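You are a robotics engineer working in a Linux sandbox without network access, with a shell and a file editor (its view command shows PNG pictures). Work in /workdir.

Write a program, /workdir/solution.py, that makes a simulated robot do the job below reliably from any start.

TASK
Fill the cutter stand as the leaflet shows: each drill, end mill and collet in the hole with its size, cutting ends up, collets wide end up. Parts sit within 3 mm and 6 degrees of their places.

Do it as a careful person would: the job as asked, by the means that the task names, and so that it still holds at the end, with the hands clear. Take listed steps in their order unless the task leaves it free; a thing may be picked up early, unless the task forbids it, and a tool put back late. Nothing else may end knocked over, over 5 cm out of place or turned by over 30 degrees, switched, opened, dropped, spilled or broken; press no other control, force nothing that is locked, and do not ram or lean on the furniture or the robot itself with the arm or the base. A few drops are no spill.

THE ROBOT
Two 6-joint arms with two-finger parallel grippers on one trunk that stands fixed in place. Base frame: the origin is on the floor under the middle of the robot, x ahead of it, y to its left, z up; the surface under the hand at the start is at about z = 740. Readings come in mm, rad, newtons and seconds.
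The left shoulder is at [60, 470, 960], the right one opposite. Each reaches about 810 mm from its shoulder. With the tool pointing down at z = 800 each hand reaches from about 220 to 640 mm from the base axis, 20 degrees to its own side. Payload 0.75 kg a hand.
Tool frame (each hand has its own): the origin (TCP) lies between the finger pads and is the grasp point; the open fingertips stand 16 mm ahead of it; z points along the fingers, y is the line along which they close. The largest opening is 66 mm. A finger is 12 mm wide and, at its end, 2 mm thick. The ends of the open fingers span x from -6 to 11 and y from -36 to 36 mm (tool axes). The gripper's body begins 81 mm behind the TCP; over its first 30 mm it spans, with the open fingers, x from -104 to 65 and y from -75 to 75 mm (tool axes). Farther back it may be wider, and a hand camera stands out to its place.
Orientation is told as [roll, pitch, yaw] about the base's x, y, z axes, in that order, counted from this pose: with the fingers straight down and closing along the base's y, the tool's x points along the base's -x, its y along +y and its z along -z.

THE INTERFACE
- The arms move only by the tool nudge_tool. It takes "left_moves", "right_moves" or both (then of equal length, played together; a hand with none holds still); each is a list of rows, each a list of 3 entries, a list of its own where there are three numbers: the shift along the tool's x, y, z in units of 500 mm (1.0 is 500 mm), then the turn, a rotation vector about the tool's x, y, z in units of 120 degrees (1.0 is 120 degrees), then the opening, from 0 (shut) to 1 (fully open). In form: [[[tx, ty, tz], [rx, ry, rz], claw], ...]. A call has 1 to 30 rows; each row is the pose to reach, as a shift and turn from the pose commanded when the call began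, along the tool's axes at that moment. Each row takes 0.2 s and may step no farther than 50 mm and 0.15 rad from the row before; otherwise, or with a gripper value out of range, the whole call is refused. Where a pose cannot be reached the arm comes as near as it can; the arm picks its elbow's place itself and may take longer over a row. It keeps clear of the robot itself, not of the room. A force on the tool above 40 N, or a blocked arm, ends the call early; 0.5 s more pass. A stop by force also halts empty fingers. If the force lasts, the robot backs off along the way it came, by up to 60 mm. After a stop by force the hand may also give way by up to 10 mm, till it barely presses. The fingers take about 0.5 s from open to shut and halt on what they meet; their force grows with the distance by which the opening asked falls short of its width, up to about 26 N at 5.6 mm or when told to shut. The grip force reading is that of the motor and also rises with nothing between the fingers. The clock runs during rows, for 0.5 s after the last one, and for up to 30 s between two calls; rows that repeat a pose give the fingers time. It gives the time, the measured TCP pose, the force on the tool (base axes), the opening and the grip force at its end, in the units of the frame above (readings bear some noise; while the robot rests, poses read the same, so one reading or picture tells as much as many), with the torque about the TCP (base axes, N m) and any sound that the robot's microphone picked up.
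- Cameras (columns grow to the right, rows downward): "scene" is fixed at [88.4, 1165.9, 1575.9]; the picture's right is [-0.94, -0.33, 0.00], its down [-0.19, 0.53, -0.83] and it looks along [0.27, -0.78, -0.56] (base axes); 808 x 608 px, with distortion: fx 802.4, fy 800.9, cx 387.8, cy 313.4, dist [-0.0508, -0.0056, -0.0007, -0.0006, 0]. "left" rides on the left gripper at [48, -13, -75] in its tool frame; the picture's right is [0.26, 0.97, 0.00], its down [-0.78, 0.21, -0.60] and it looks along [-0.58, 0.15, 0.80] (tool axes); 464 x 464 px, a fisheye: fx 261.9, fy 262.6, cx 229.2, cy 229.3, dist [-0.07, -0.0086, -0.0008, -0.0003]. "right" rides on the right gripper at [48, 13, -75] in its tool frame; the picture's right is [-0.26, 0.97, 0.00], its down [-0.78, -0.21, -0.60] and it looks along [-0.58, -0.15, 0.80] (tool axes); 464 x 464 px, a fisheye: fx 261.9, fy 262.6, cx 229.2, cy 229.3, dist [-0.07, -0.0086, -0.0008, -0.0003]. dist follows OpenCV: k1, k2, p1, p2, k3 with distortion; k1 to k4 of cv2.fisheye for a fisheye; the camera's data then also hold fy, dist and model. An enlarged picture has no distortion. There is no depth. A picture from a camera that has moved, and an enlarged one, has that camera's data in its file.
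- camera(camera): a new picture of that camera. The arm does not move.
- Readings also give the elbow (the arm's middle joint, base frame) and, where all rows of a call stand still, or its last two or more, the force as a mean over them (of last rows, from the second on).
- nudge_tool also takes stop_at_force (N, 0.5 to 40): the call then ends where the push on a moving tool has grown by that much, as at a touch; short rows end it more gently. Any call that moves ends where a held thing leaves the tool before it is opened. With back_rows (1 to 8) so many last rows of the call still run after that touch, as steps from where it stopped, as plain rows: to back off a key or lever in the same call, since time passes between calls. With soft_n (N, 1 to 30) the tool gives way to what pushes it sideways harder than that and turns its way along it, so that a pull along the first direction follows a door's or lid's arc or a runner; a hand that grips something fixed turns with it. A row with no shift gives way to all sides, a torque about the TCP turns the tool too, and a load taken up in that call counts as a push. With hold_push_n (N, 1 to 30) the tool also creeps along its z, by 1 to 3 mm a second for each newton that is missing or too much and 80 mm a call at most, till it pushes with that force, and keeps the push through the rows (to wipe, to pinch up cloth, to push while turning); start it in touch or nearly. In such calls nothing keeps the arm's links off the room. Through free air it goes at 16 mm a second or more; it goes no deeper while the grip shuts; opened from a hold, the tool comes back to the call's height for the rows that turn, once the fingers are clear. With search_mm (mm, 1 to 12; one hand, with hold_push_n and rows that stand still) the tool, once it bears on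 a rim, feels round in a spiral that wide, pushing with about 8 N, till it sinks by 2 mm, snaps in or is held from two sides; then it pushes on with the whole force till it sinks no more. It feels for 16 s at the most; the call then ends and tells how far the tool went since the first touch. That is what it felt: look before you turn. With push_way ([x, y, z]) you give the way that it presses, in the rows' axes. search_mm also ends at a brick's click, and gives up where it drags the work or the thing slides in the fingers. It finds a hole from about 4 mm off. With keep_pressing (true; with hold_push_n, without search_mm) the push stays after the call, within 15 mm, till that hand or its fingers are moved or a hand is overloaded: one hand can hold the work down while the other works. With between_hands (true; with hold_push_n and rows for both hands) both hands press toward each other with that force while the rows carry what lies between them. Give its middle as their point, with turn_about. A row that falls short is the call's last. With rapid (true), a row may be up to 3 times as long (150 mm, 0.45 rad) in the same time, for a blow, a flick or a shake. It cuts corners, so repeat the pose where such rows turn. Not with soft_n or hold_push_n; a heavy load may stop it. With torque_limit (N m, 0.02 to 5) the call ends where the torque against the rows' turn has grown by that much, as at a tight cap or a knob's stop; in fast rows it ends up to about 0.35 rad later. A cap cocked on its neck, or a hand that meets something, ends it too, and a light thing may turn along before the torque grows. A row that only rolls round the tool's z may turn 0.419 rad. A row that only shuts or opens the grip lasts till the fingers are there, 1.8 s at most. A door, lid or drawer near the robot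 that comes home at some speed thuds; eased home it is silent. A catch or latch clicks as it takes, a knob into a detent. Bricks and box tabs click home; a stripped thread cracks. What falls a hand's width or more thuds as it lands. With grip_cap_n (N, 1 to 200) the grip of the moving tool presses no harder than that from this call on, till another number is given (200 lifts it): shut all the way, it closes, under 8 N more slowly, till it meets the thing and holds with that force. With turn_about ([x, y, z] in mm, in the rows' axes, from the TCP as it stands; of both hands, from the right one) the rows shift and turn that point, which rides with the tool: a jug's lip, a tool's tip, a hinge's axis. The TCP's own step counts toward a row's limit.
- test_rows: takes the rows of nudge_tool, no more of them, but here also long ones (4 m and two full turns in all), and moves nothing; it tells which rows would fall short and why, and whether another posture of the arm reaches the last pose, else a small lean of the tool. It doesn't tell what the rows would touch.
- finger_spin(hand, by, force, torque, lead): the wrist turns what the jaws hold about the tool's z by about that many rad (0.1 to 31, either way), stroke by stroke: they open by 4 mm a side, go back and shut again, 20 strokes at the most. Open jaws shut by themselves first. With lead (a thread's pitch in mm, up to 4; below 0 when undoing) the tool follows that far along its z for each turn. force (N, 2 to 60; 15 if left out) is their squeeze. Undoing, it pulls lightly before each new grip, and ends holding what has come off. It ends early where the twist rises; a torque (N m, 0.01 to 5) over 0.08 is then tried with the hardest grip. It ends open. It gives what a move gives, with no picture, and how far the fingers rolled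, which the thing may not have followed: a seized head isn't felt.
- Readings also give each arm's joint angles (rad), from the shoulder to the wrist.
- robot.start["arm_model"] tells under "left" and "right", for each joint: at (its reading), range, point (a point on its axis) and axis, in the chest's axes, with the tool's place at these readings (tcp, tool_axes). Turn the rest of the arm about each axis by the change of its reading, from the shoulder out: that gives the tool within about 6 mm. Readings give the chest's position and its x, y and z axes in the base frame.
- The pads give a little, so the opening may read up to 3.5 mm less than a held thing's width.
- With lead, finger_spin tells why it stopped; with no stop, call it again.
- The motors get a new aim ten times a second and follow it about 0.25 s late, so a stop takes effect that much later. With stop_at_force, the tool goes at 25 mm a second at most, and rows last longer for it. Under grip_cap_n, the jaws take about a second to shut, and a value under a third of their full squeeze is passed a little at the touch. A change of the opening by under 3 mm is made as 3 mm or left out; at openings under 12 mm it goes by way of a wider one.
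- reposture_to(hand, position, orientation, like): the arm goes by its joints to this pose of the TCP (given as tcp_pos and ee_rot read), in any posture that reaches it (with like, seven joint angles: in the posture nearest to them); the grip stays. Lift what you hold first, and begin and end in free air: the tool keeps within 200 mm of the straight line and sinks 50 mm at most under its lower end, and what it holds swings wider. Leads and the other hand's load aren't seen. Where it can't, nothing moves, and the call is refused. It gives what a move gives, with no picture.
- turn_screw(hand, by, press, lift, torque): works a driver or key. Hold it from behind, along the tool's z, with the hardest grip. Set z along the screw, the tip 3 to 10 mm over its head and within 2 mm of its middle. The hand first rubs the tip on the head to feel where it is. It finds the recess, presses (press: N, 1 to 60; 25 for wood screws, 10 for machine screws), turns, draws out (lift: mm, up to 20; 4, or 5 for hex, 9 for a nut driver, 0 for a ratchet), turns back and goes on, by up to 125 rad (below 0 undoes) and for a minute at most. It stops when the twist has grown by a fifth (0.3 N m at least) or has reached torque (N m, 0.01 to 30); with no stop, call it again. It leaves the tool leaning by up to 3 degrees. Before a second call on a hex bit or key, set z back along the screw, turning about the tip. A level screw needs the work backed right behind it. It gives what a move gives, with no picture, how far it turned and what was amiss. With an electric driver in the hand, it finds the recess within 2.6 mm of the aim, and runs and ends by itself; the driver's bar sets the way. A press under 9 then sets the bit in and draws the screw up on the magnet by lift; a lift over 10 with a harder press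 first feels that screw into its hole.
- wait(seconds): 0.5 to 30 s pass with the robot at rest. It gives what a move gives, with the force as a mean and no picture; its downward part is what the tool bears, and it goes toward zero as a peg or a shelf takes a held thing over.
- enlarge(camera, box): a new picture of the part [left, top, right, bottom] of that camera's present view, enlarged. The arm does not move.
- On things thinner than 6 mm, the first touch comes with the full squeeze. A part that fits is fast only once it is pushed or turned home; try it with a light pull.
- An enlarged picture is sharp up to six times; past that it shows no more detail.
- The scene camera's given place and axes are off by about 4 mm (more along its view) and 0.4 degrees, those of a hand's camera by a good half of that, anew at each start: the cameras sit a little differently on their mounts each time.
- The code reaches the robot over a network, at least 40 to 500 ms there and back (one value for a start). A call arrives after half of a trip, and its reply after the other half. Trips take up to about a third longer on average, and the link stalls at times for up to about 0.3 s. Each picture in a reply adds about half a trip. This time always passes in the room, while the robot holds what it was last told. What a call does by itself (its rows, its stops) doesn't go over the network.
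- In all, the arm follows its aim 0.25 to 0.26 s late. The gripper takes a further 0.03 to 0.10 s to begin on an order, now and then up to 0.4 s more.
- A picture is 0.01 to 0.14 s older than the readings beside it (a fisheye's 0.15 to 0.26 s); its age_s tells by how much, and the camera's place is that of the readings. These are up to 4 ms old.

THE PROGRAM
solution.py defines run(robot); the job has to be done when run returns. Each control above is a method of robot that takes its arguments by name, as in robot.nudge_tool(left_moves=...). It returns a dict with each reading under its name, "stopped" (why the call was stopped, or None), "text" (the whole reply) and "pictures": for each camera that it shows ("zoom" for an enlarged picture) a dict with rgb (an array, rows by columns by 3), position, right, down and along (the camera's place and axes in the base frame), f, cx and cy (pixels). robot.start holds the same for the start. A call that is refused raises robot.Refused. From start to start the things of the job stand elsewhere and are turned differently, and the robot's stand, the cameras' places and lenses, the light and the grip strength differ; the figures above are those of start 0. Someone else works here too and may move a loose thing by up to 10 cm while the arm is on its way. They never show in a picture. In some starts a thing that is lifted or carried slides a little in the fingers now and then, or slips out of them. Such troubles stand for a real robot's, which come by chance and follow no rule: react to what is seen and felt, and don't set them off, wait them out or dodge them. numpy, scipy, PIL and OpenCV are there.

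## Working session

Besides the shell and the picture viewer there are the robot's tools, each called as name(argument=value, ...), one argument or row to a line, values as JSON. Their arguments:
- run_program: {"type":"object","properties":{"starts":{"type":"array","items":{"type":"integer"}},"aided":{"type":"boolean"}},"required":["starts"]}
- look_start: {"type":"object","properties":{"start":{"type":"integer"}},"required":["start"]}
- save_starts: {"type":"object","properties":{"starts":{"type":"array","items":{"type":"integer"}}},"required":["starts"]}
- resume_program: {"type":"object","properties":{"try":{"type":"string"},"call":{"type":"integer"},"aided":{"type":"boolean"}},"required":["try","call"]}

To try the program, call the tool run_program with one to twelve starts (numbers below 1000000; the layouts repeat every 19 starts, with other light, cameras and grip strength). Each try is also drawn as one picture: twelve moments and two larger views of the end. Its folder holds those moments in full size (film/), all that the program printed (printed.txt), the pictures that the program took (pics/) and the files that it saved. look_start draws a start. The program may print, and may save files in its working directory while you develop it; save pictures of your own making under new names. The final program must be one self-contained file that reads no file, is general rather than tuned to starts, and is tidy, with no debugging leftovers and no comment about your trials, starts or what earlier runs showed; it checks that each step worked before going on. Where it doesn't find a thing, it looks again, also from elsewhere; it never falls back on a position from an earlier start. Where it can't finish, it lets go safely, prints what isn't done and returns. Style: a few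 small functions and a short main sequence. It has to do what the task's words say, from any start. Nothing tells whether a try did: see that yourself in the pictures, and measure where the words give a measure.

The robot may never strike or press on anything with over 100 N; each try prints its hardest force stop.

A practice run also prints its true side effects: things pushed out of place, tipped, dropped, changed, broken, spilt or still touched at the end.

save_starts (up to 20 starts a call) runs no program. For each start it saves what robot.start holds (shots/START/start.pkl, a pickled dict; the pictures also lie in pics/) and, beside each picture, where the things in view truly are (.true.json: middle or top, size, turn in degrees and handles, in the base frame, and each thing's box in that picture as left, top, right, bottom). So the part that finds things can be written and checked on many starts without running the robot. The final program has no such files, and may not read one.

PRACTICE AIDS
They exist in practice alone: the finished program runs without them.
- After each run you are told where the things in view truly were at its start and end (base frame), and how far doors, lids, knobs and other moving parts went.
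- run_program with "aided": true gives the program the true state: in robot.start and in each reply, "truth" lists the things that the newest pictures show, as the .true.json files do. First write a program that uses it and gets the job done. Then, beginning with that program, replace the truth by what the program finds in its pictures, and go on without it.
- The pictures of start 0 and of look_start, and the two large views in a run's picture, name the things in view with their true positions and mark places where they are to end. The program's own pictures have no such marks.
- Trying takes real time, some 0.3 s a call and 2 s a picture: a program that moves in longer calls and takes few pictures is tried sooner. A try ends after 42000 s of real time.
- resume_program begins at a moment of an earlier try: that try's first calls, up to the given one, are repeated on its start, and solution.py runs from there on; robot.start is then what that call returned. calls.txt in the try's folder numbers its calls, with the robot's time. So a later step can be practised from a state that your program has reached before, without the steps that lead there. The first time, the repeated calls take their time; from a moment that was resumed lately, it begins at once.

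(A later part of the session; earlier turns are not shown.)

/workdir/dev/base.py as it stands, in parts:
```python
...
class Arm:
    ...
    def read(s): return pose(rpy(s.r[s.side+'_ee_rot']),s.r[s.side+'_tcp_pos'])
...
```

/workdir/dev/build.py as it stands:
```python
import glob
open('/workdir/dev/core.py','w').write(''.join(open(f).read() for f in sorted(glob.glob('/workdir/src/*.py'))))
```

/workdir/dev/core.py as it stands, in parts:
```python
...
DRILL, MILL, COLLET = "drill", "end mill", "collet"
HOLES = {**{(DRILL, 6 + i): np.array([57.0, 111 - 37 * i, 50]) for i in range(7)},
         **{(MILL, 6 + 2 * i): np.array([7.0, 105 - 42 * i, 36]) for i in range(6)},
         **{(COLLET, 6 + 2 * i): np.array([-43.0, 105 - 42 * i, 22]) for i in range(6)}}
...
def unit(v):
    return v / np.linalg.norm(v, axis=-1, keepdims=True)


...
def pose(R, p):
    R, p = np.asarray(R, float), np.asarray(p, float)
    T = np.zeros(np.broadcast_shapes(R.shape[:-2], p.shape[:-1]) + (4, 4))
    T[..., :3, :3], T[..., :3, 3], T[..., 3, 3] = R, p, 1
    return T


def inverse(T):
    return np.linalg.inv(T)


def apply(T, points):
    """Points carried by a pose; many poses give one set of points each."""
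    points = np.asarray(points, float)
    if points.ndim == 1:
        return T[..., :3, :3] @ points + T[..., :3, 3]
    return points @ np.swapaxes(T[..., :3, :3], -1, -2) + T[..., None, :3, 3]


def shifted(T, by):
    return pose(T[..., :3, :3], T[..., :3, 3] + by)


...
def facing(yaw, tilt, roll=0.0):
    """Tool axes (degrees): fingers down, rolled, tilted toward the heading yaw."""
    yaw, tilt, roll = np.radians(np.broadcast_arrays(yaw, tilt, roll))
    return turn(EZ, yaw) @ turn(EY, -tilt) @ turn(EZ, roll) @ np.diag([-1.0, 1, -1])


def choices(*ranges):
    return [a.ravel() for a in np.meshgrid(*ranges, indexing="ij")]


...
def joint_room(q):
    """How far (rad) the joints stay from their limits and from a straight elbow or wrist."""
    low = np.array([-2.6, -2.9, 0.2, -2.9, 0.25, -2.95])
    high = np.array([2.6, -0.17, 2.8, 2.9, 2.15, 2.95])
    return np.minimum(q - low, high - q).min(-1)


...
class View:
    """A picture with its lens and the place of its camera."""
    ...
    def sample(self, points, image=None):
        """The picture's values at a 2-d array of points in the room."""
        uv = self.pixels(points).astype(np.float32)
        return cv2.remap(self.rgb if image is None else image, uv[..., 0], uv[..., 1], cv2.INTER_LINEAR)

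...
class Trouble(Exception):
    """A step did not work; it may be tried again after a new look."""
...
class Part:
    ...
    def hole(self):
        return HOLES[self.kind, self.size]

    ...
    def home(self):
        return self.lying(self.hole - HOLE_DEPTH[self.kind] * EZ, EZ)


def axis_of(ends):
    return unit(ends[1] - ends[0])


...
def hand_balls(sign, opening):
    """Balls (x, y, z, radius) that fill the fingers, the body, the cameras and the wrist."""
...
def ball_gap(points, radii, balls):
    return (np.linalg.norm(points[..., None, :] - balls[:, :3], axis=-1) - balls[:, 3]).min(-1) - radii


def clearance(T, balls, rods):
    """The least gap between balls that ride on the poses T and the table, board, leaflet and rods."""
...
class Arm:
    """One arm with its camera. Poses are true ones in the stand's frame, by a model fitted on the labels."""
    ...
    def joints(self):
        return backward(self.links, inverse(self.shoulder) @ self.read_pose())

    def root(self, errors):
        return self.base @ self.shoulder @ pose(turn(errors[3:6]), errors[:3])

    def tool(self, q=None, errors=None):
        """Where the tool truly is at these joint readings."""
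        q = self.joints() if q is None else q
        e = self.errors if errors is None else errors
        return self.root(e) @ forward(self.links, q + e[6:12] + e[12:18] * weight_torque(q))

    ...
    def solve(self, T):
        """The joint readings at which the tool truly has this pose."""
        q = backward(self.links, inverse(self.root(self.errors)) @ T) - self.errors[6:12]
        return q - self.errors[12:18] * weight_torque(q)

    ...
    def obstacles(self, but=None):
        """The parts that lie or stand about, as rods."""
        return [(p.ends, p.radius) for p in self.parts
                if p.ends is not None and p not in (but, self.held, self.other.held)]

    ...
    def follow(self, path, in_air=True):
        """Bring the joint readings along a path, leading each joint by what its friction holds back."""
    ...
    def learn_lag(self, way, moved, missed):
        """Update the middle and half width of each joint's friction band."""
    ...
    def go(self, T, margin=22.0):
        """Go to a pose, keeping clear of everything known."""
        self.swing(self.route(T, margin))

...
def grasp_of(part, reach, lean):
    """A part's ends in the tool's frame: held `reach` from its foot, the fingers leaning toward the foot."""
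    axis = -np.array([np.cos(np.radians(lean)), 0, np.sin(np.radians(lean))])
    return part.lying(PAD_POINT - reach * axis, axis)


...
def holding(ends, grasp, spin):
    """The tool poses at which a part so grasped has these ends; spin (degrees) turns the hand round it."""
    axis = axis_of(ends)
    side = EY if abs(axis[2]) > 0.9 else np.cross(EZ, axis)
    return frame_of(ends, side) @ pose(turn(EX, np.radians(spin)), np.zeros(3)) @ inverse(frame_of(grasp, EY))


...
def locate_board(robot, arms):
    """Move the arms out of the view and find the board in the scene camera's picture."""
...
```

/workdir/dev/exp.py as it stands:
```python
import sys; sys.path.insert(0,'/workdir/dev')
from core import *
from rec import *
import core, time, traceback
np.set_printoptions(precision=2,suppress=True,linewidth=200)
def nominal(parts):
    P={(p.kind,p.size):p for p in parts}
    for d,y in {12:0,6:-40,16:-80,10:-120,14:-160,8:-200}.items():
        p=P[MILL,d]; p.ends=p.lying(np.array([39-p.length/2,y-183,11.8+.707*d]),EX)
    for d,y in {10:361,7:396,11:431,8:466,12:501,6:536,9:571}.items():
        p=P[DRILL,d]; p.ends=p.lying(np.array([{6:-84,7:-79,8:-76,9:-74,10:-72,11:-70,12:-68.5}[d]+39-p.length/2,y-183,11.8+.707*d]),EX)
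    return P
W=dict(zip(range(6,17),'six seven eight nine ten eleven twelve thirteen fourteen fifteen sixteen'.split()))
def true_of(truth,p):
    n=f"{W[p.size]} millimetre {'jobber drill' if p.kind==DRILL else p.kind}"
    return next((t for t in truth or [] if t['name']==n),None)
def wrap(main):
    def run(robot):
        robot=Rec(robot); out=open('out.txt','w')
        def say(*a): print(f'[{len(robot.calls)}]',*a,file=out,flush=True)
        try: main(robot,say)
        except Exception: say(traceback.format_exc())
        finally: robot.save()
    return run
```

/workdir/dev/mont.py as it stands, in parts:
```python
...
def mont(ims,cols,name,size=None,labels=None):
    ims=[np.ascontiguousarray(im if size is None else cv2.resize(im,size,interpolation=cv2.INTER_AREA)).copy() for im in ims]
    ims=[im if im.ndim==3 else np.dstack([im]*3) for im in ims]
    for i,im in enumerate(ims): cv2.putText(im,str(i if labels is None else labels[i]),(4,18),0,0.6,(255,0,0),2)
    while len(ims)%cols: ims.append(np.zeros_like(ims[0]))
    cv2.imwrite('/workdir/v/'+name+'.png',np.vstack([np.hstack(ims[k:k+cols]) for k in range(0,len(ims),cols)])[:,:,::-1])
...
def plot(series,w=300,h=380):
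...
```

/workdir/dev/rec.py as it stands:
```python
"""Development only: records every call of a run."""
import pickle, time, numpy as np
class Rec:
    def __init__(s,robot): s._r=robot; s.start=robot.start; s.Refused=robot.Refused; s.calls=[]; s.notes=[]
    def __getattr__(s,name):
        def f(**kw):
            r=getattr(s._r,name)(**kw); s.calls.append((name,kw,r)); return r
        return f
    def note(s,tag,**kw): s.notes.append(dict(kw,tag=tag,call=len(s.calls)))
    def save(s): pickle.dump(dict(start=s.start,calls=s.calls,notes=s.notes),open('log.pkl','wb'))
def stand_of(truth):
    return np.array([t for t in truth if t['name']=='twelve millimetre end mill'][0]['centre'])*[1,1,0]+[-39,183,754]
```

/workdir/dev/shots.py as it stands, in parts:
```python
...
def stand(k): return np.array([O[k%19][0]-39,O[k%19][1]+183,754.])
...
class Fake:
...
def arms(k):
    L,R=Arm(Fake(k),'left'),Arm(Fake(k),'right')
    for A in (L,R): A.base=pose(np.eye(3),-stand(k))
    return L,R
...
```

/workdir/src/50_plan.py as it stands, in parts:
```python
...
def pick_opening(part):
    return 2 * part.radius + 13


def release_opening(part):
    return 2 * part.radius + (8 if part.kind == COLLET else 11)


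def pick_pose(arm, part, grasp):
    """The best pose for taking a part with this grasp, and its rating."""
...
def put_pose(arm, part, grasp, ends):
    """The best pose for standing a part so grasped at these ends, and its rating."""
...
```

View /workdir/v/a.png

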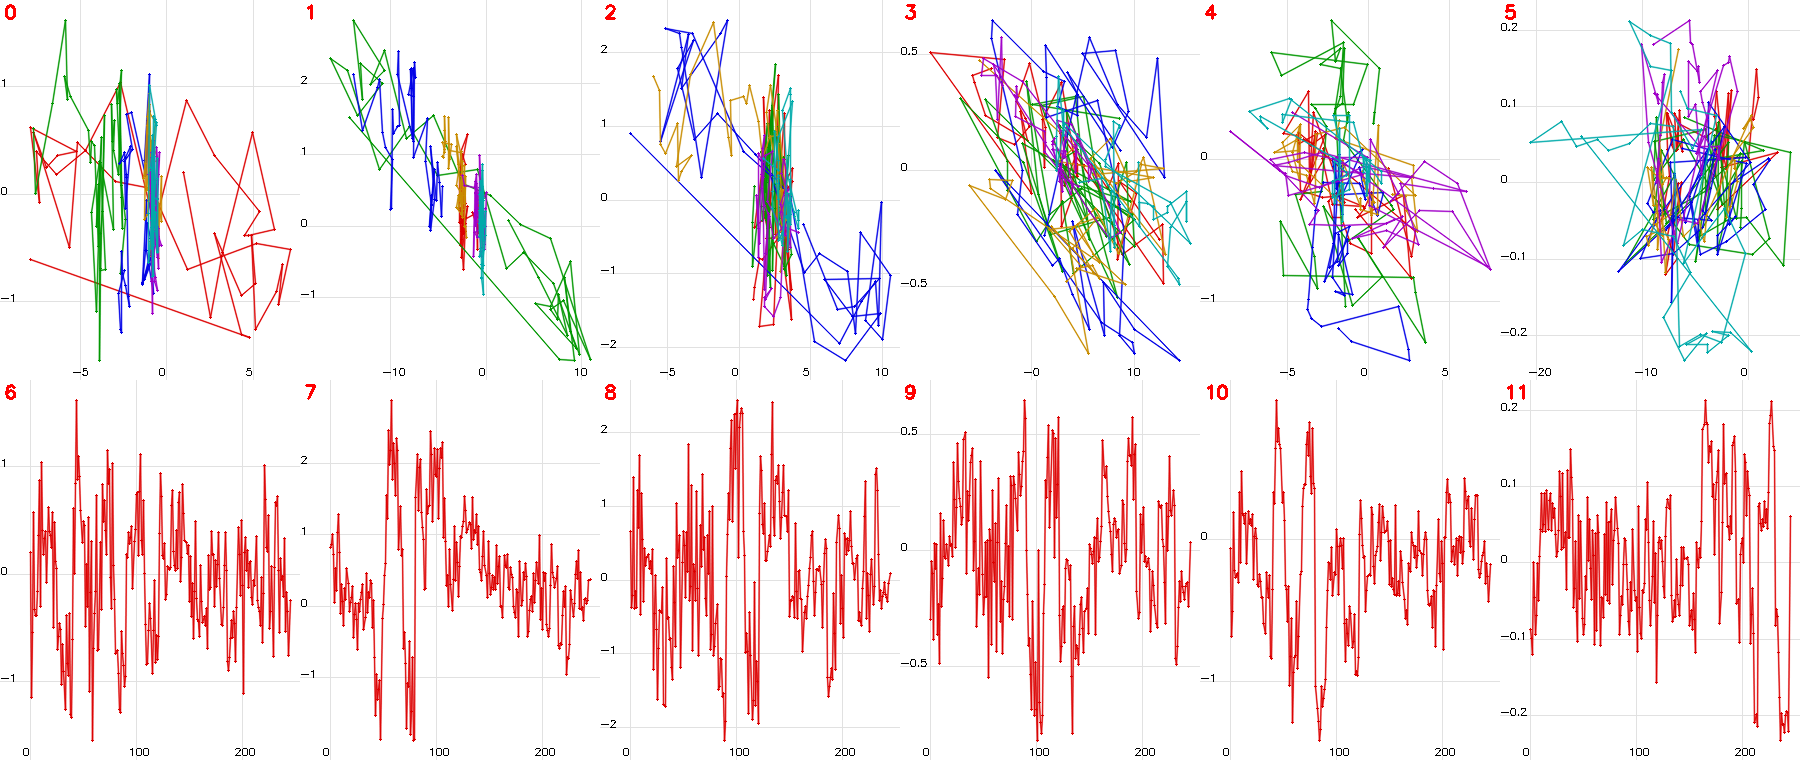

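```bash
cd /workdir; cat > solution.py <<'E'
import sys; sys.path.insert(0,'/workdir/dev')
from exp import *
def main(robot,say):
    parts=[Part(*k) for k in HOLES]; L,R=arms=[Arm(robot,s,parts) for s in('left','right')]; L.other,R.other=R,L
    locate_board(robot,arms); P=nominal(parts); rng=np.random.default_rng(1)
    res={}
    for d in (6,9,12):
        p=P[DRILL,d]; g=grasp_of(p,55,30); spin={6:0,9:-10,12:-28}[d]
        L.go(holding(p.home()+[0,0,85],g,spin))
        for name,up,step,twist in (('plain',12,3,0),('long',28,3,0),('fast',12,12,0),('slow',12,1,0),('tw3',12,3,3),('tw-6',12,3,-6),('longtw',28,4,8)):
            E=[]
            for k in range(8):
                e=p.home()+[0,0,70]+np.append(rng.uniform(-1.5,1.5,2),0)
                s=np.linspace(1,0,int(up/step)+1); T=np.array([holding(e+[0,0,up*a],g,spin+twist*a) for a in s])
                q=L.solve(T); q0=L.joints()
                L.follow(np.vstack([np.linspace(q0,q[0],4)[1:],q]),in_air=False)
                way=np.sign(q[-1]-q[0])*(np.abs(q[-1]-q[0])>.001); L.learn_lag(way,q[-1]-q[0],L.joints()-q[-1])
                E.append(apply(L.tool(),g[0])-e[0])
            E=np.array(E); say(d,name,'dq',(q[-1]-q[0])*1000,'mean',E.mean(0),'std',E.std(0),'rms',np.sqrt((E[:,:2]**2).sum(1).mean()).round(2)); res.setdefault(name,[]).append(E)
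    for n,E in res.items(): E=np.vstack(E); say(n,np.sqrt((E**2).mean(0)),np.hypot(*E[:,:2].T).max())
    say(L.lag.T*1000)
run=wrap(main)
E
```

```text
(no output)
```

run_program(
  starts=[9],
  aided=true,
)

```text
start 9: the program ran to its end; ended at 600 s after 175 calls; force stops 0; side effects: none; picture: runs/010_start9/film.png
truly, at the start (base frame, mm): six millimetre collet middle [280.0, -310.0, 771.0], turned -90.0 degrees; eight millimetre collet middle [345.0, -245.0, 771.0], turned -90.0 degrees; ten millimetre collet middle [280.0, -180.0, 771.0], turned -90.0 degrees; twelve millimetre collet middle [539.0, -259.0, 771.0], turned -30.0 degrees; fourteen millimetre collet middle [325.0, -138.0, 771.0], turned -109.0 degrees; sixteen millimetre collet middle [267.0, -120.0, 771.0], turned 152.0 degrees; six millimetre end mill middle [448.0, -193.0, 770.0], turned -90.0 degrees; eight millimetre end mill middle [448.0, -353.0, 772.0], turned -90.0 degrees; ten millimetre end mill middle [448.0, -273.0, 773.0], turned -90.0 degrees; twelve millimetre end mill middle [448.0, -153.0, 774.0], turned -90.0 degrees; fourteen millimetre end mill middle [448.0, -313.0, 776.0], turned -90.0 degrees; sixteen millimetre end mill middle [448.0, -233.0, 777.0], turned -90.0 degrees; six millimetre jobber drill middle [364.0, 383.0, 770.0], turned -90.0 degrees; seven millimetre jobber drill middle [369.0, 243.0, 771.0], turned -90.0 degrees; eight millimetre jobber drill middle [372.0, 313.0, 772.0], turned -90.0 degrees; nine millimetre jobber drill middle [374.0, 418.0, 772.0], turned -90.0 degrees
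truly, at the end (base frame, mm): six millimetre collet middle [280.0, -310.0, 771.0], turned -90.0 degrees; eight millimetre collet middle [345.0, -245.0, 771.0], turned -90.0 degrees; ten millimetre collet middle [280.0, -180.0, 771.0], turned -90.0 degrees; twelve millimetre collet middle [539.0, -259.0, 771.0], turned -30.0 degrees; fourteen millimetre collet middle [325.0, -138.0, 771.0], turned -109.0 degrees; sixteen millimetre collet middle [267.0, -120.0, 771.0], turned 152.0 degrees; six millimetre end mill middle [448.0, -193.0, 770.0], turned -90.0 degrees; eight millimetre end mill middle [448.0, -353.0, 772.0], turned -90.0 degrees; ten millimetre end mill middle [448.0, -273.0, 773.0], turned -90.0 degrees; twelve millimetre end mill middle [448.0, -153.0, 774.0], turned -90.0 degrees; fourteen millimetre end mill middle [448.0, -313.0, 776.0], turned -90.0 degrees; sixteen millimetre end mill middle [448.0, -233.0, 777.0], turned -90.0 degrees; six millimetre jobber drill middle [364.0, 383.0, 770.0], turned -90.0 degrees; seven millimetre jobber drill middle [369.0, 243.0, 771.0], turned -90.0 degrees; eight millimetre jobber drill middle [372.0, 313.0, 772.0], turned -90.0 degrees; nine millimetre jobber drill middle [374.0, 418.0, 772.0], turned -90.0 degrees
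```

```bash
cd /workdir; cat $(ls -d runs/* | tail -1)/out.txt | cut -c1-300
```

```text
[13] 6 plain dq [  0.    26.64   6.24  35.61  -0.32 -48.47] mean [0.3  0.2  0.09] std [0.63 0.64 0.73] rms 0.97
[21] 6 long dq [   0.     60.39   17.01   83.57   -2.83 -113.85] mean [ 0.05 -0.06  0.21] std [0.73 0.56 0.77] rms 0.92
[29] 6 fast dq [  0.    26.66   6.24  35.78  -0.24 -48.6 ] mean [-0.12  0.44  0.02] std [0.6  0.76 0.82] rms 1.07
[37] 6 slow dq [  0.    26.64   6.24  35.78  -0.25 -48.59] mean [-0.01  0.2   0.17] std [0.37 0.79 0.94] rms 0.89
[45] 6 tw3 dq [ 13.84   8.21  38.99  91.47 -50.83 -65.52] mean [ 0.05  0.09 -0.03] std [0.62 0.74 0.96] rms 0.97
[53] 6 tw-6 dq [-31.92  60.27 -53.   -91.12  99.98  -3.  ] mean [-0.21  0.74 -0.29] std [0.69 0.69 0.82] rms 1.24
[61] 6 longtw dq [  33.22    6.88  109.46  207.2  -143.72 -140.08] mean [ 0.18 -0.54  0.23] std [0.57 0.63 0.91] rms 1.02
[70] 9 plain dq [  0.    22.39   6.32  33.7   -3.88 -44.1 ] mean [0.4  0.57 0.  ] std [0.38 0.99 0.68] rms 1.27
[78] 9 long dq [   0.     50.73   17.25   79.04  -10.78 -103.68] mean [0.1  0.44 0.11] std [0.44 0.77 0.74] rms 0.99
[86] 9 fast dq [  0.    22.47   6.31  34.    -3.74 -44.39] mean [ 0.22 -0.1  -0.21] std [0.66 0.89 0.78] rms 1.13
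[94] 9 slow dq [  0.    22.41   6.31  33.87  -3.82 -44.25] mean [0.27 0.   0.22] std [0.45 0.71 0.21] rms 0.88
[102] 9 tw3 dq [ 12.94   2.61  43.1   77.56 -60.86 -55.37] mean [-0.04  0.13 -0.14] std [0.54 0.38 0.79] rms 0.68
[110] 9 tw-6 dq [-29.25  57.53 -58.74 -65.5  109.66 -13.79] mean [-0.18  0.23  0.09] std [0.59 0.58 0.38] rms 0.88
[118] 9 longtw dq [  31.79   -6.72  122.23  174.59 -166.45 -118.27] mean [ 0.46 -0.23  0.21] std [0.66 0.22 1.25] rms 0.86
[127] 12 plain dq [  0.    19.     7.28  46.53  -8.35 -52.78] mean [-0.37  0.24 -0.76] std [0.87 0.78 1.24] rms 1.25
[135] 12 long dq [   0.     43.01   19.76  108.73  -21.07 -123.75] mean [-0.3  -0.03  0.12] std [0.75 0.96 1.25] rms 1.25
[143] 12 fast dq [  0.    19.12   7.22  46.8   -8.05 -53.09] mean [-0.24  0.09 -0.14] std [0.62 0.68 0.63] rms 0.95
[151] 12 slow dq [  0.    19.14   7.21  47.34  -8.01 -53.59] mean [-0.38 -0.2  -0.59] std [0.76 0.78 0.86] rms 1.18
[159] 12 tw3 dq [ 14.75   1.15  41.64  64.46 -71.61 -42.58] mean [ 0.14 -0.36 -0.1 ] std [0.56 0.94 0.94] rms 1.16
[167] 12 tw-6 dq [-31.6   48.37 -48.75  20.46 117.82 -86.71] mean [0.24 0.04 0.68] std [0.49 0.62 0.39] rms 0.83
[175] 12 longtw dq [  37.57  -11.07  122.31  140.64 -192.17  -86.53] mean [ 0.06 -0.07 -0.74] std [0.72 0.52 1.66] rms 0.89
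[175] plain [0.75 0.9  1.02] 2.297528520928201
[175] long [0.68 0.82 0.96] 1.763603490480676
[175] fast [0.66 0.83 0.76] 2.1767493736649333
[175] slow [0.62 0.78 0.84] 1.8556725728969288
[175] tw3 [0.58 0.76 0.91] 2.2747555665536416
[175] tw-6 [0.63 0.78 0.71] 2.080283948228988
[175] longtw [0.71 0.6  1.39] 1.7215627662487518
[175] [[-1.57 13.79 -6.5  -5.09  5.41  7.99]
 [ 5.84 13.19  8.06  3.9   3.09  4.67]]
```

```bash
cd /workdir/dev; cat > t10.py <<'E'
from shots import *
Lg=pickle.load(open('../runs/008_start9/log.pkl','rb')); N=Lg['notes']
print([(n['tag'],n['part'][1],round(n['zoom']['f'])) for n in N])
mont([n['zoom']['rgb'] for n in N[:10]]+[n['zoom']['rgb'] for n in N[15:20]],5,'a',(380,380))
mont([n['pic']['rgb'] for n in N[:5]]+[n['pic']['rgb'] for n in N[15:20]],5,'b',(380,380))
E
python3 t10.py
```

```text
[('pre', 9, 1131), ('lifted', 9, 840), ('inspect', 9, 894), ('hover', 9, 726), ('done', 9, 935), ('pre', 8, 1112), ('lifted', 8, 770), ('inspect', 8, 780), ('hover', 8, 639), ('done', 8, 906), ('pre', 7, 1184), ('lifted', 7, 872), ('inspect', 7, 898), ('hover', 7, 750), ('done', 7, 976), ('pre', 6, 1217), ('lifted', 6, 898), ('inspect', 6, 920), ('hover', 6, 778), ('blocked', 6, 775)]
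```

View /workdir/v/a.png

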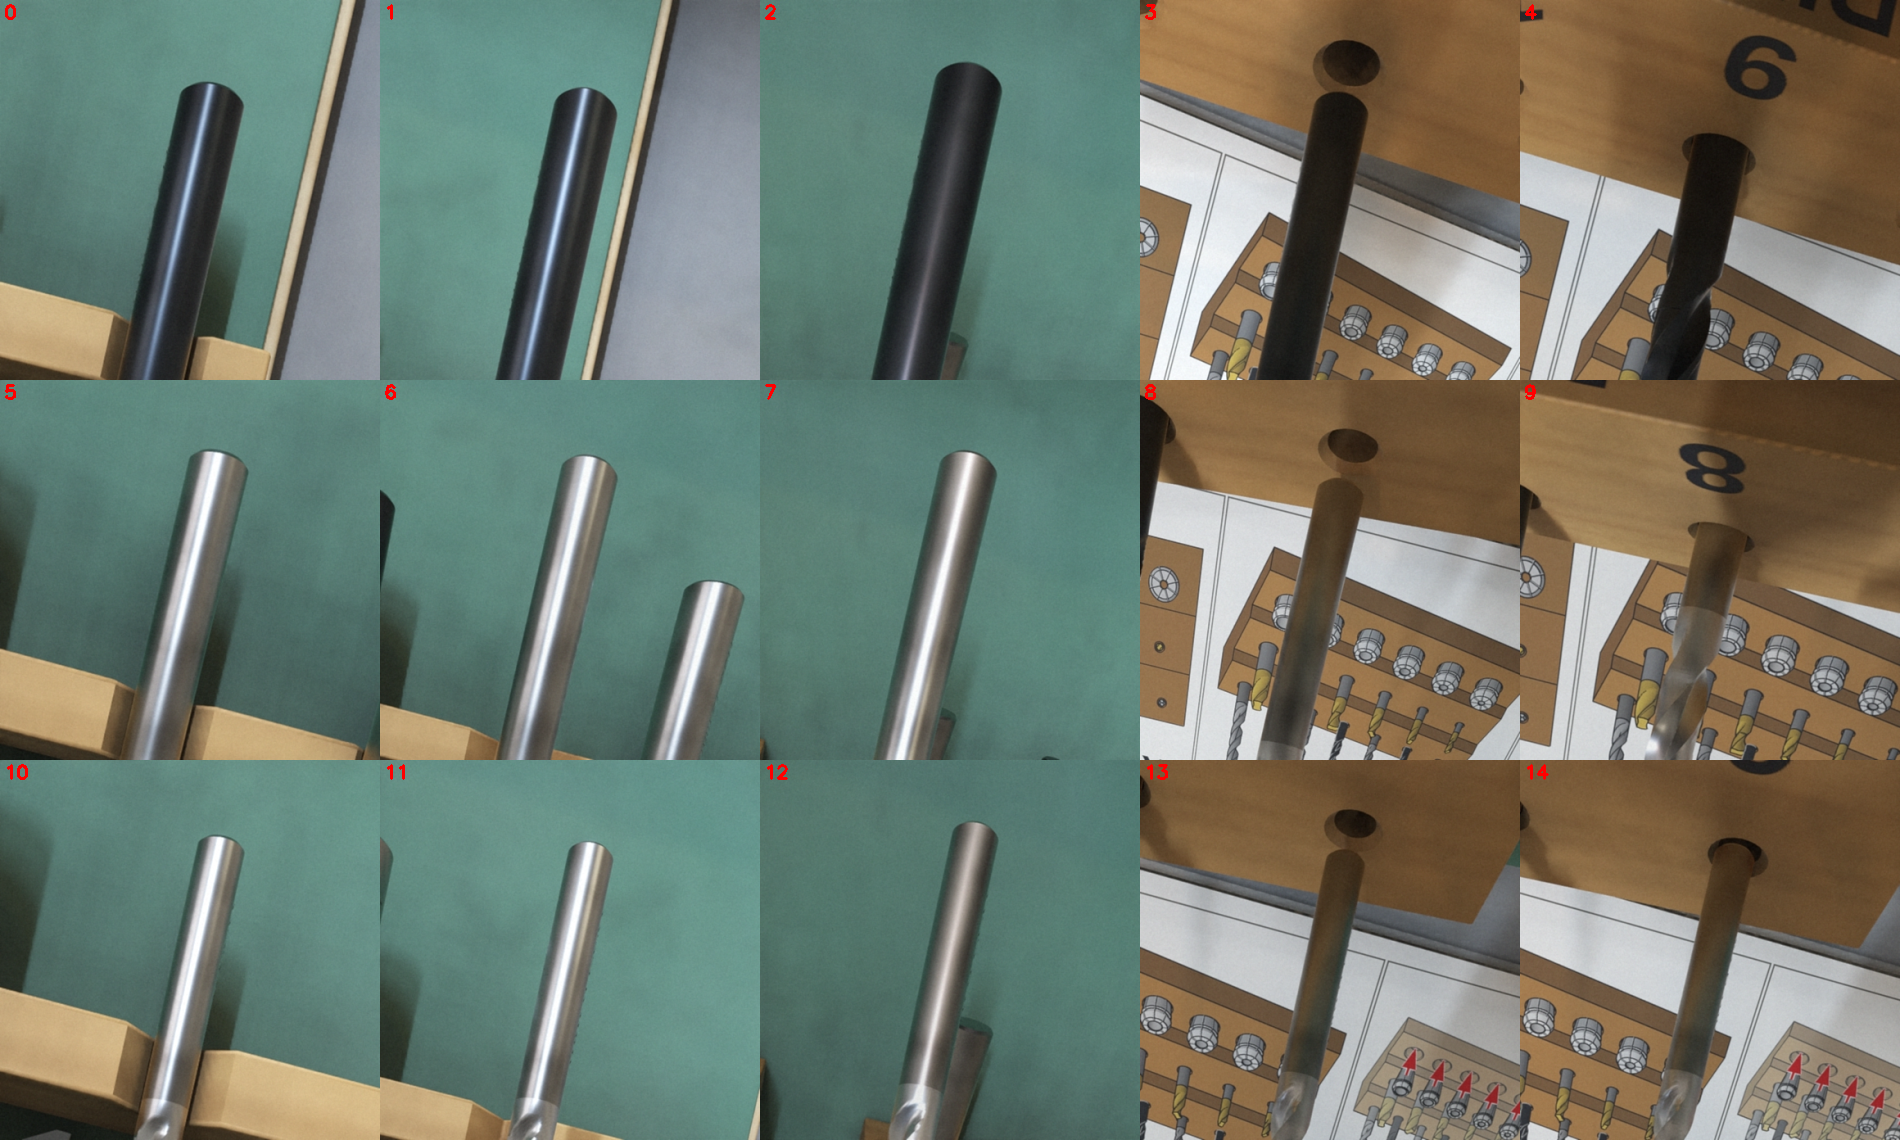

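View /workdir/v/b.png

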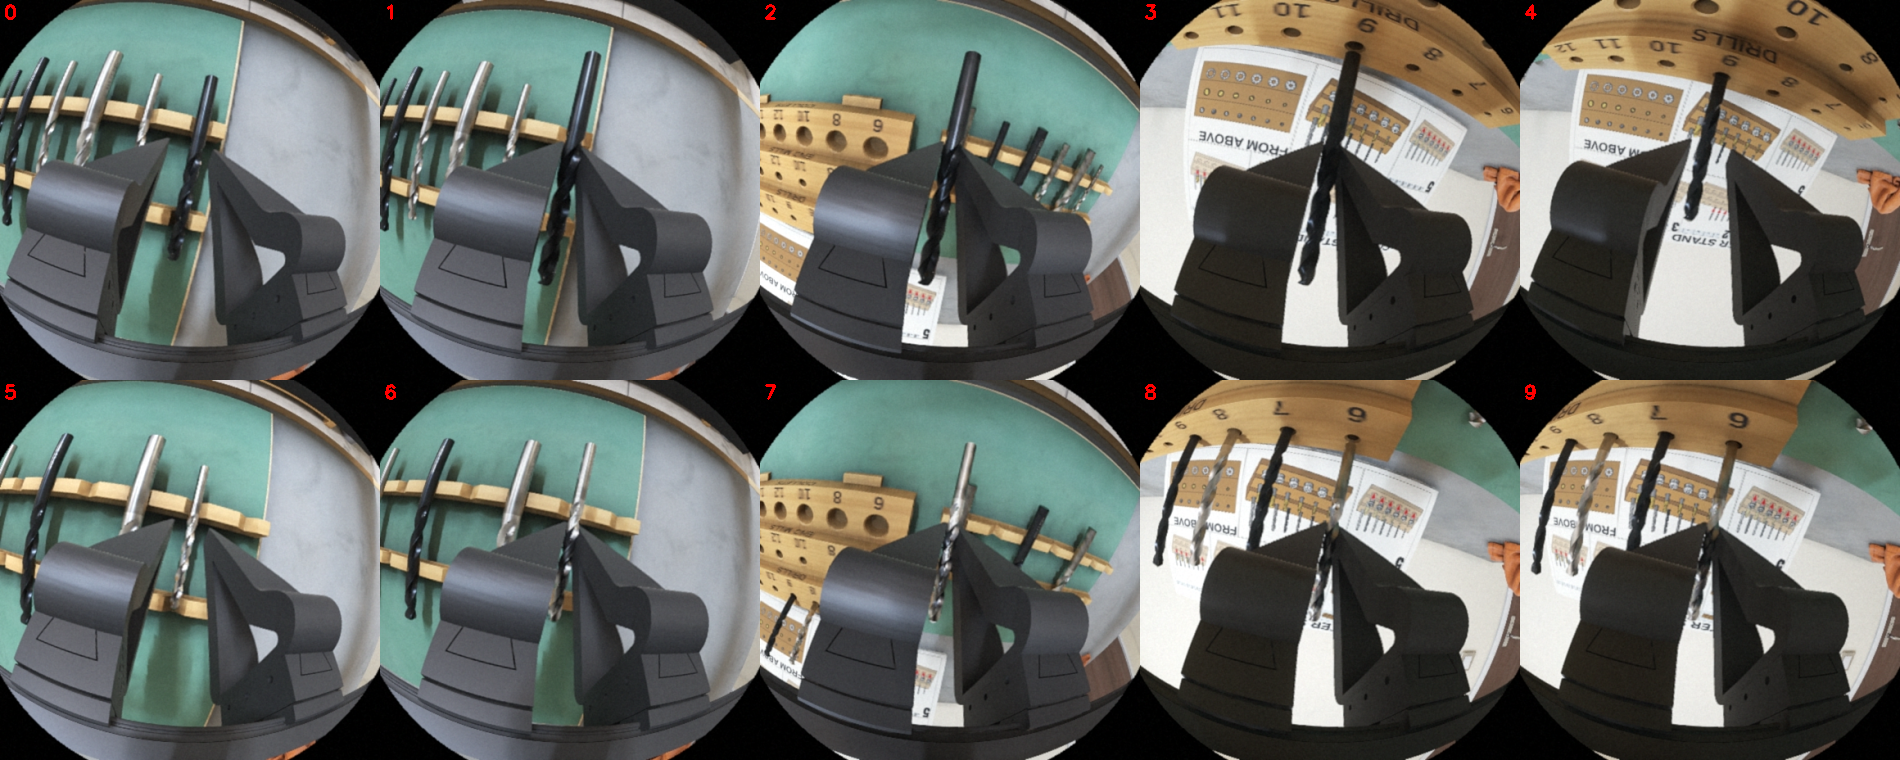

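```bash
cd /workdir/dev; cat > t11.py <<'E'
from shots import *
Lg=pickle.load(open('../runs/008_start9/log.pkl','rb')); N=Lg['notes']; ims=[]
for n in N:
    if n['tag'] not in('pre','inspect','hover'): continue
    v=View(n['zoom'],n['zplace']); e=n['ends'] if n['tag']=='pre' else apply(n['zplace']@inverse(n['eye']),n['grasp'])
    a=axis_of(e); side=unit(np.cross(a,v.place[:3,3]-e[0])); u=np.arange(-7,7,.05); s=np.arange(4,9,.1)
    im=v.sample(e[0]+s[:,None,None]*a+u[:,None]*side).mean(0)
    ims.append(plot([(u,im[:,k]) for k in range(3)],460,300))
mont(ims,3,'a')
E
python3 t11.py
```

```text
(no output)
```

View /workdir/v/a.png

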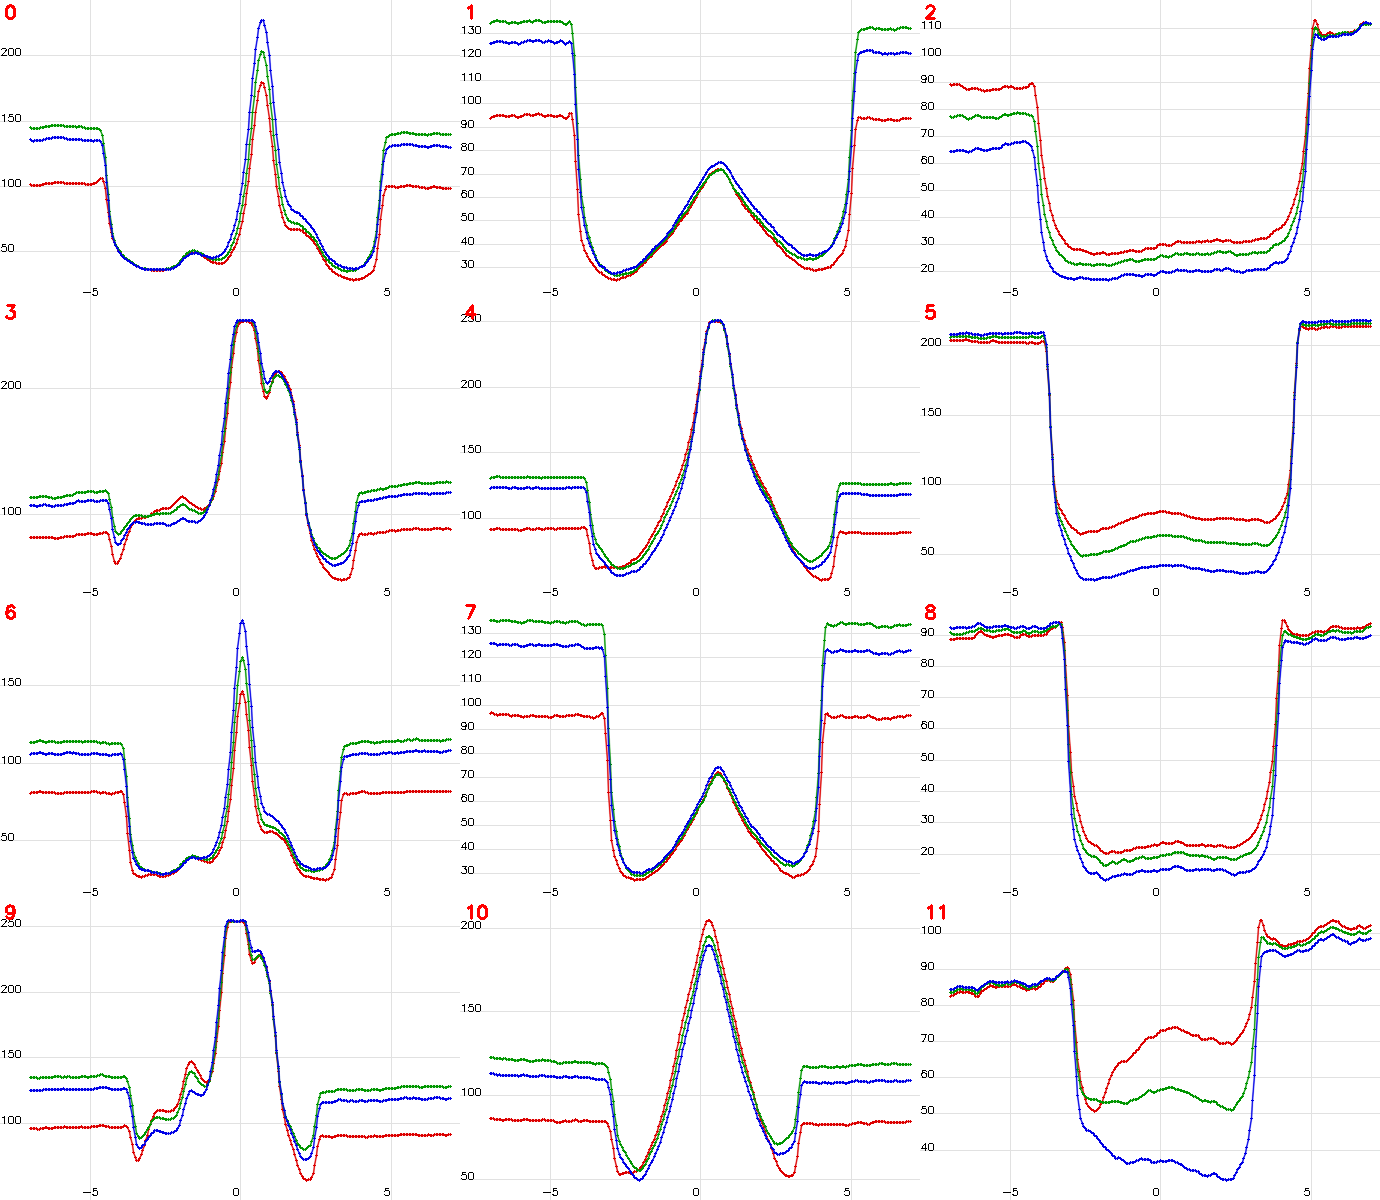

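```bash
cd /workdir; cat >> src/50_plan.py <<'E'


def grasps(part):
    """Grasps with which a part can be stood in its hole."""
    if part.kind == COLLET:
        return [grasp_of(part, 31, 90 - tilt) for tilt in (10, 20, 30, 40, 50)]
    reaches = (44, 50, 56, 62, 70) if part.kind == DRILL else part.length - np.array([8, 13, 18])
    return [grasp_of(part, reach, lean) for reach in reaches for lean in (24, 28, 32, 36, 42)]


def passing_grasps(part):
    """Grasps near a cutter's foot that leave room for the other hand."""
    return [grasp_of(part, part.length / 2 - back, lean) for back in (5, 2) for lean in (-20, -30, -10, -40, 0)]


def hand_gaps(giver, taker, grasp, turns):
    """The room between the two hands on one part, for each turn (degrees) of the taker round it."""
    T = holding(giver.grasp, grasp, turns)
    balls = hand_balls(taker.sign, round(pick_opening(giver.held)))
    theirs = hand_balls(giver.sign, round(release_opening(giver.held)))
    return ball_gap(apply(T, balls[:, :3]), balls[:, 3], theirs).min(-1)


def meeting(giver, taker, grasp):
    """The giver's pose, and the taker's as seen from the giver, for handing a part over low above the mat."""
    spin = np.arange(0, 360, 15.0)
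    offers = holding(giver.grasp, grasp, spin)
    gaps = np.clip(hand_gaps(giver, taker, grasp, spin) / 8 - 0.2, -1, 1)
    middle = np.clip((giver.root(giver.errors) + taker.root(taker.errors))[1, 3] / 2, -100, 100)
    yaw, tilt, roll, x, y, z = choices(giver.sign * np.arange(-110, -19, 15), np.arange(30, 91, 15),
                                       np.arange(-120, 121, 20), [-120], middle + np.array([-60, 0]), [140, 190])
    G = pose(facing(yaw, tilt, roll), np.c_[x, y, z])
    T = G[:, None] @ offers[gaps > 0]
    rooms = [np.minimum(joint_room(arm.solve(P)), joint_room(arm.solve(shifted(P, -60 * P[..., :3, 2]))))
             for arm, P in ((giver, G[:, None]), (taker, T))]
    score = np.minimum(np.minimum(*rooms) / 0.3, gaps[gaps > 0]) - (np.abs(roll) / 600 + z / 500)[:, None]
    for i, k in zip(*np.unravel_index(np.argsort(-score, axis=None)[:300], score.shape)):
        if min(rooms[0][i, 0], rooms[1][i, k]) > 0 and all(
                clearance(np.array([P, shifted(P, -60 * P[:3, 2])]), arm.balls(), arm.obstacles()).min() > 28
                for arm, P in ((giver, G[i]), (taker, T[i, k]))):
            return G[i], offers[gaps > 0][k]
    raise Trouble("the hands cannot meet")
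E
cat > dev/t12.py <<'E'
from shots import *
import time
np.set_printoptions(precision=2,suppress=True,linewidth=200)
for k in (2,14,8,7,9):
    L,R=arms(k); P=L.P; print('start',k,stand(k))
    for d in range(6,13): P[DRILL,d].ends=P[DRILL,d].home()
    for d in (16,14,12,10,8,6):
        p=P[MILL,d]; t=time.time()
        o=[(pick_pose(R,p,g)[1]-.02*i,i,g) for i,g in enumerate(passing_grasps(p))]; s,i,g=max(o,key=lambda x:x[0]); R.held,R.grasp=p,g
        o=[(min(put_pose(L,p,g,p.home())[1],hand_gaps(R,L,g,np.arange(0,360,30.)).max()/8),j,g) for j,g in enumerate(grasps(p))]; s2,j,g=max(o,key=lambda x:x[0])
        G,of=meeting(R,L,g); print(d,round(s,2),i,round(s2,2),j,G[:3,3],'ax',axis_of(apply(G,R.grasp)),R.solve(G),L.solve(G@of),ball_gap(apply(of,hand_balls(1,d+13)[:,:3]),hand_balls(1,d+13)[:,3],hand_balls(-1,d+11)).min().round(1),round(time.time()-t,1))
        R.held=None; p.ends=p.home()
E
python3 - <<'E'
s=open('/workdir/dev/shots.py').read()
s=s.replace("""    L,R=Arm(Fake(k),'left'),Arm(Fake(k),'right')
""","""    P=nominal(); L,R=Arm(Fake(k),'left',list(P.values())),Arm(Fake(k),'right',list(P.values())); L.other,R.other=R,L; L.P=P
""")
open('/workdir/dev/shots.py','w').write(s)
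E
python3 dev/build.py; cd dev; python3 t12.py
```

```text
start 2 [409. 180. 754.]Traceback (most recent call last):
  File "/workdir/dev/t12.py", line 11, in <module>
    G,of=meeting(R,L,g); print(d,round(s,2),i,round(s2,2),j,G[:3,3],'ax',axis_of(apply(G,R.grasp)),R.solve(G),L.solve(G@of),ball_gap(apply(of,hand_balls(1,d+13)[:,:3]),hand_balls(1,d+13)[:,3],hand_balls(-1,d+11)).min().round(1),round(time.time()-t,1))
         ~~~~~~~^^^^^^^
  File "/workdir/dev/core.py", line 729, in meeting
    rooms = [np.minimum(joint_room(arm.solve(P)), joint_room(arm.solve(shifted(P, -60 * P[..., :3, 2]))))
                                   ~~~~~~~~~^^^
  File "/workdir/dev/core.py", line 447, in solve
    q = backward(self.links, inverse(self.root(self.errors)) @ T) - self.errors[6:12]
        ~~~~~~~~^^^^^^^^^^^^^^^^^^^^^^^^^^^^^^^^^^^^^^^^^^^^^^^^^
  File "/workdir/dev/core.py", line 141, in backward
    fore = turn(EZ, waist) @ turn(EY, shoulder + elbow)
           ~~~~^^^^^^^^^^^
  File "/workdir/dev/core.py", line 67, in turn
    return Rotation.from_rotvec(np.asarray(angle, float)[..., None] * axis).as_matrix()
           ~~~~~~~~~~~~~~~~~~~~^^^^^^^^^^^^^^^^^^^^^^^^^^^^^^^^^^^^^^^^^^^^
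  File "scipy/spatial/transform/_rotation.pyx", line 1280, in scipy.spatial.transform._rotation.Rotation.from_rotvec
ValueError: Expected `rot_vec` to have shape (3,) or (N, 3), got (1820, 1, 3)
```

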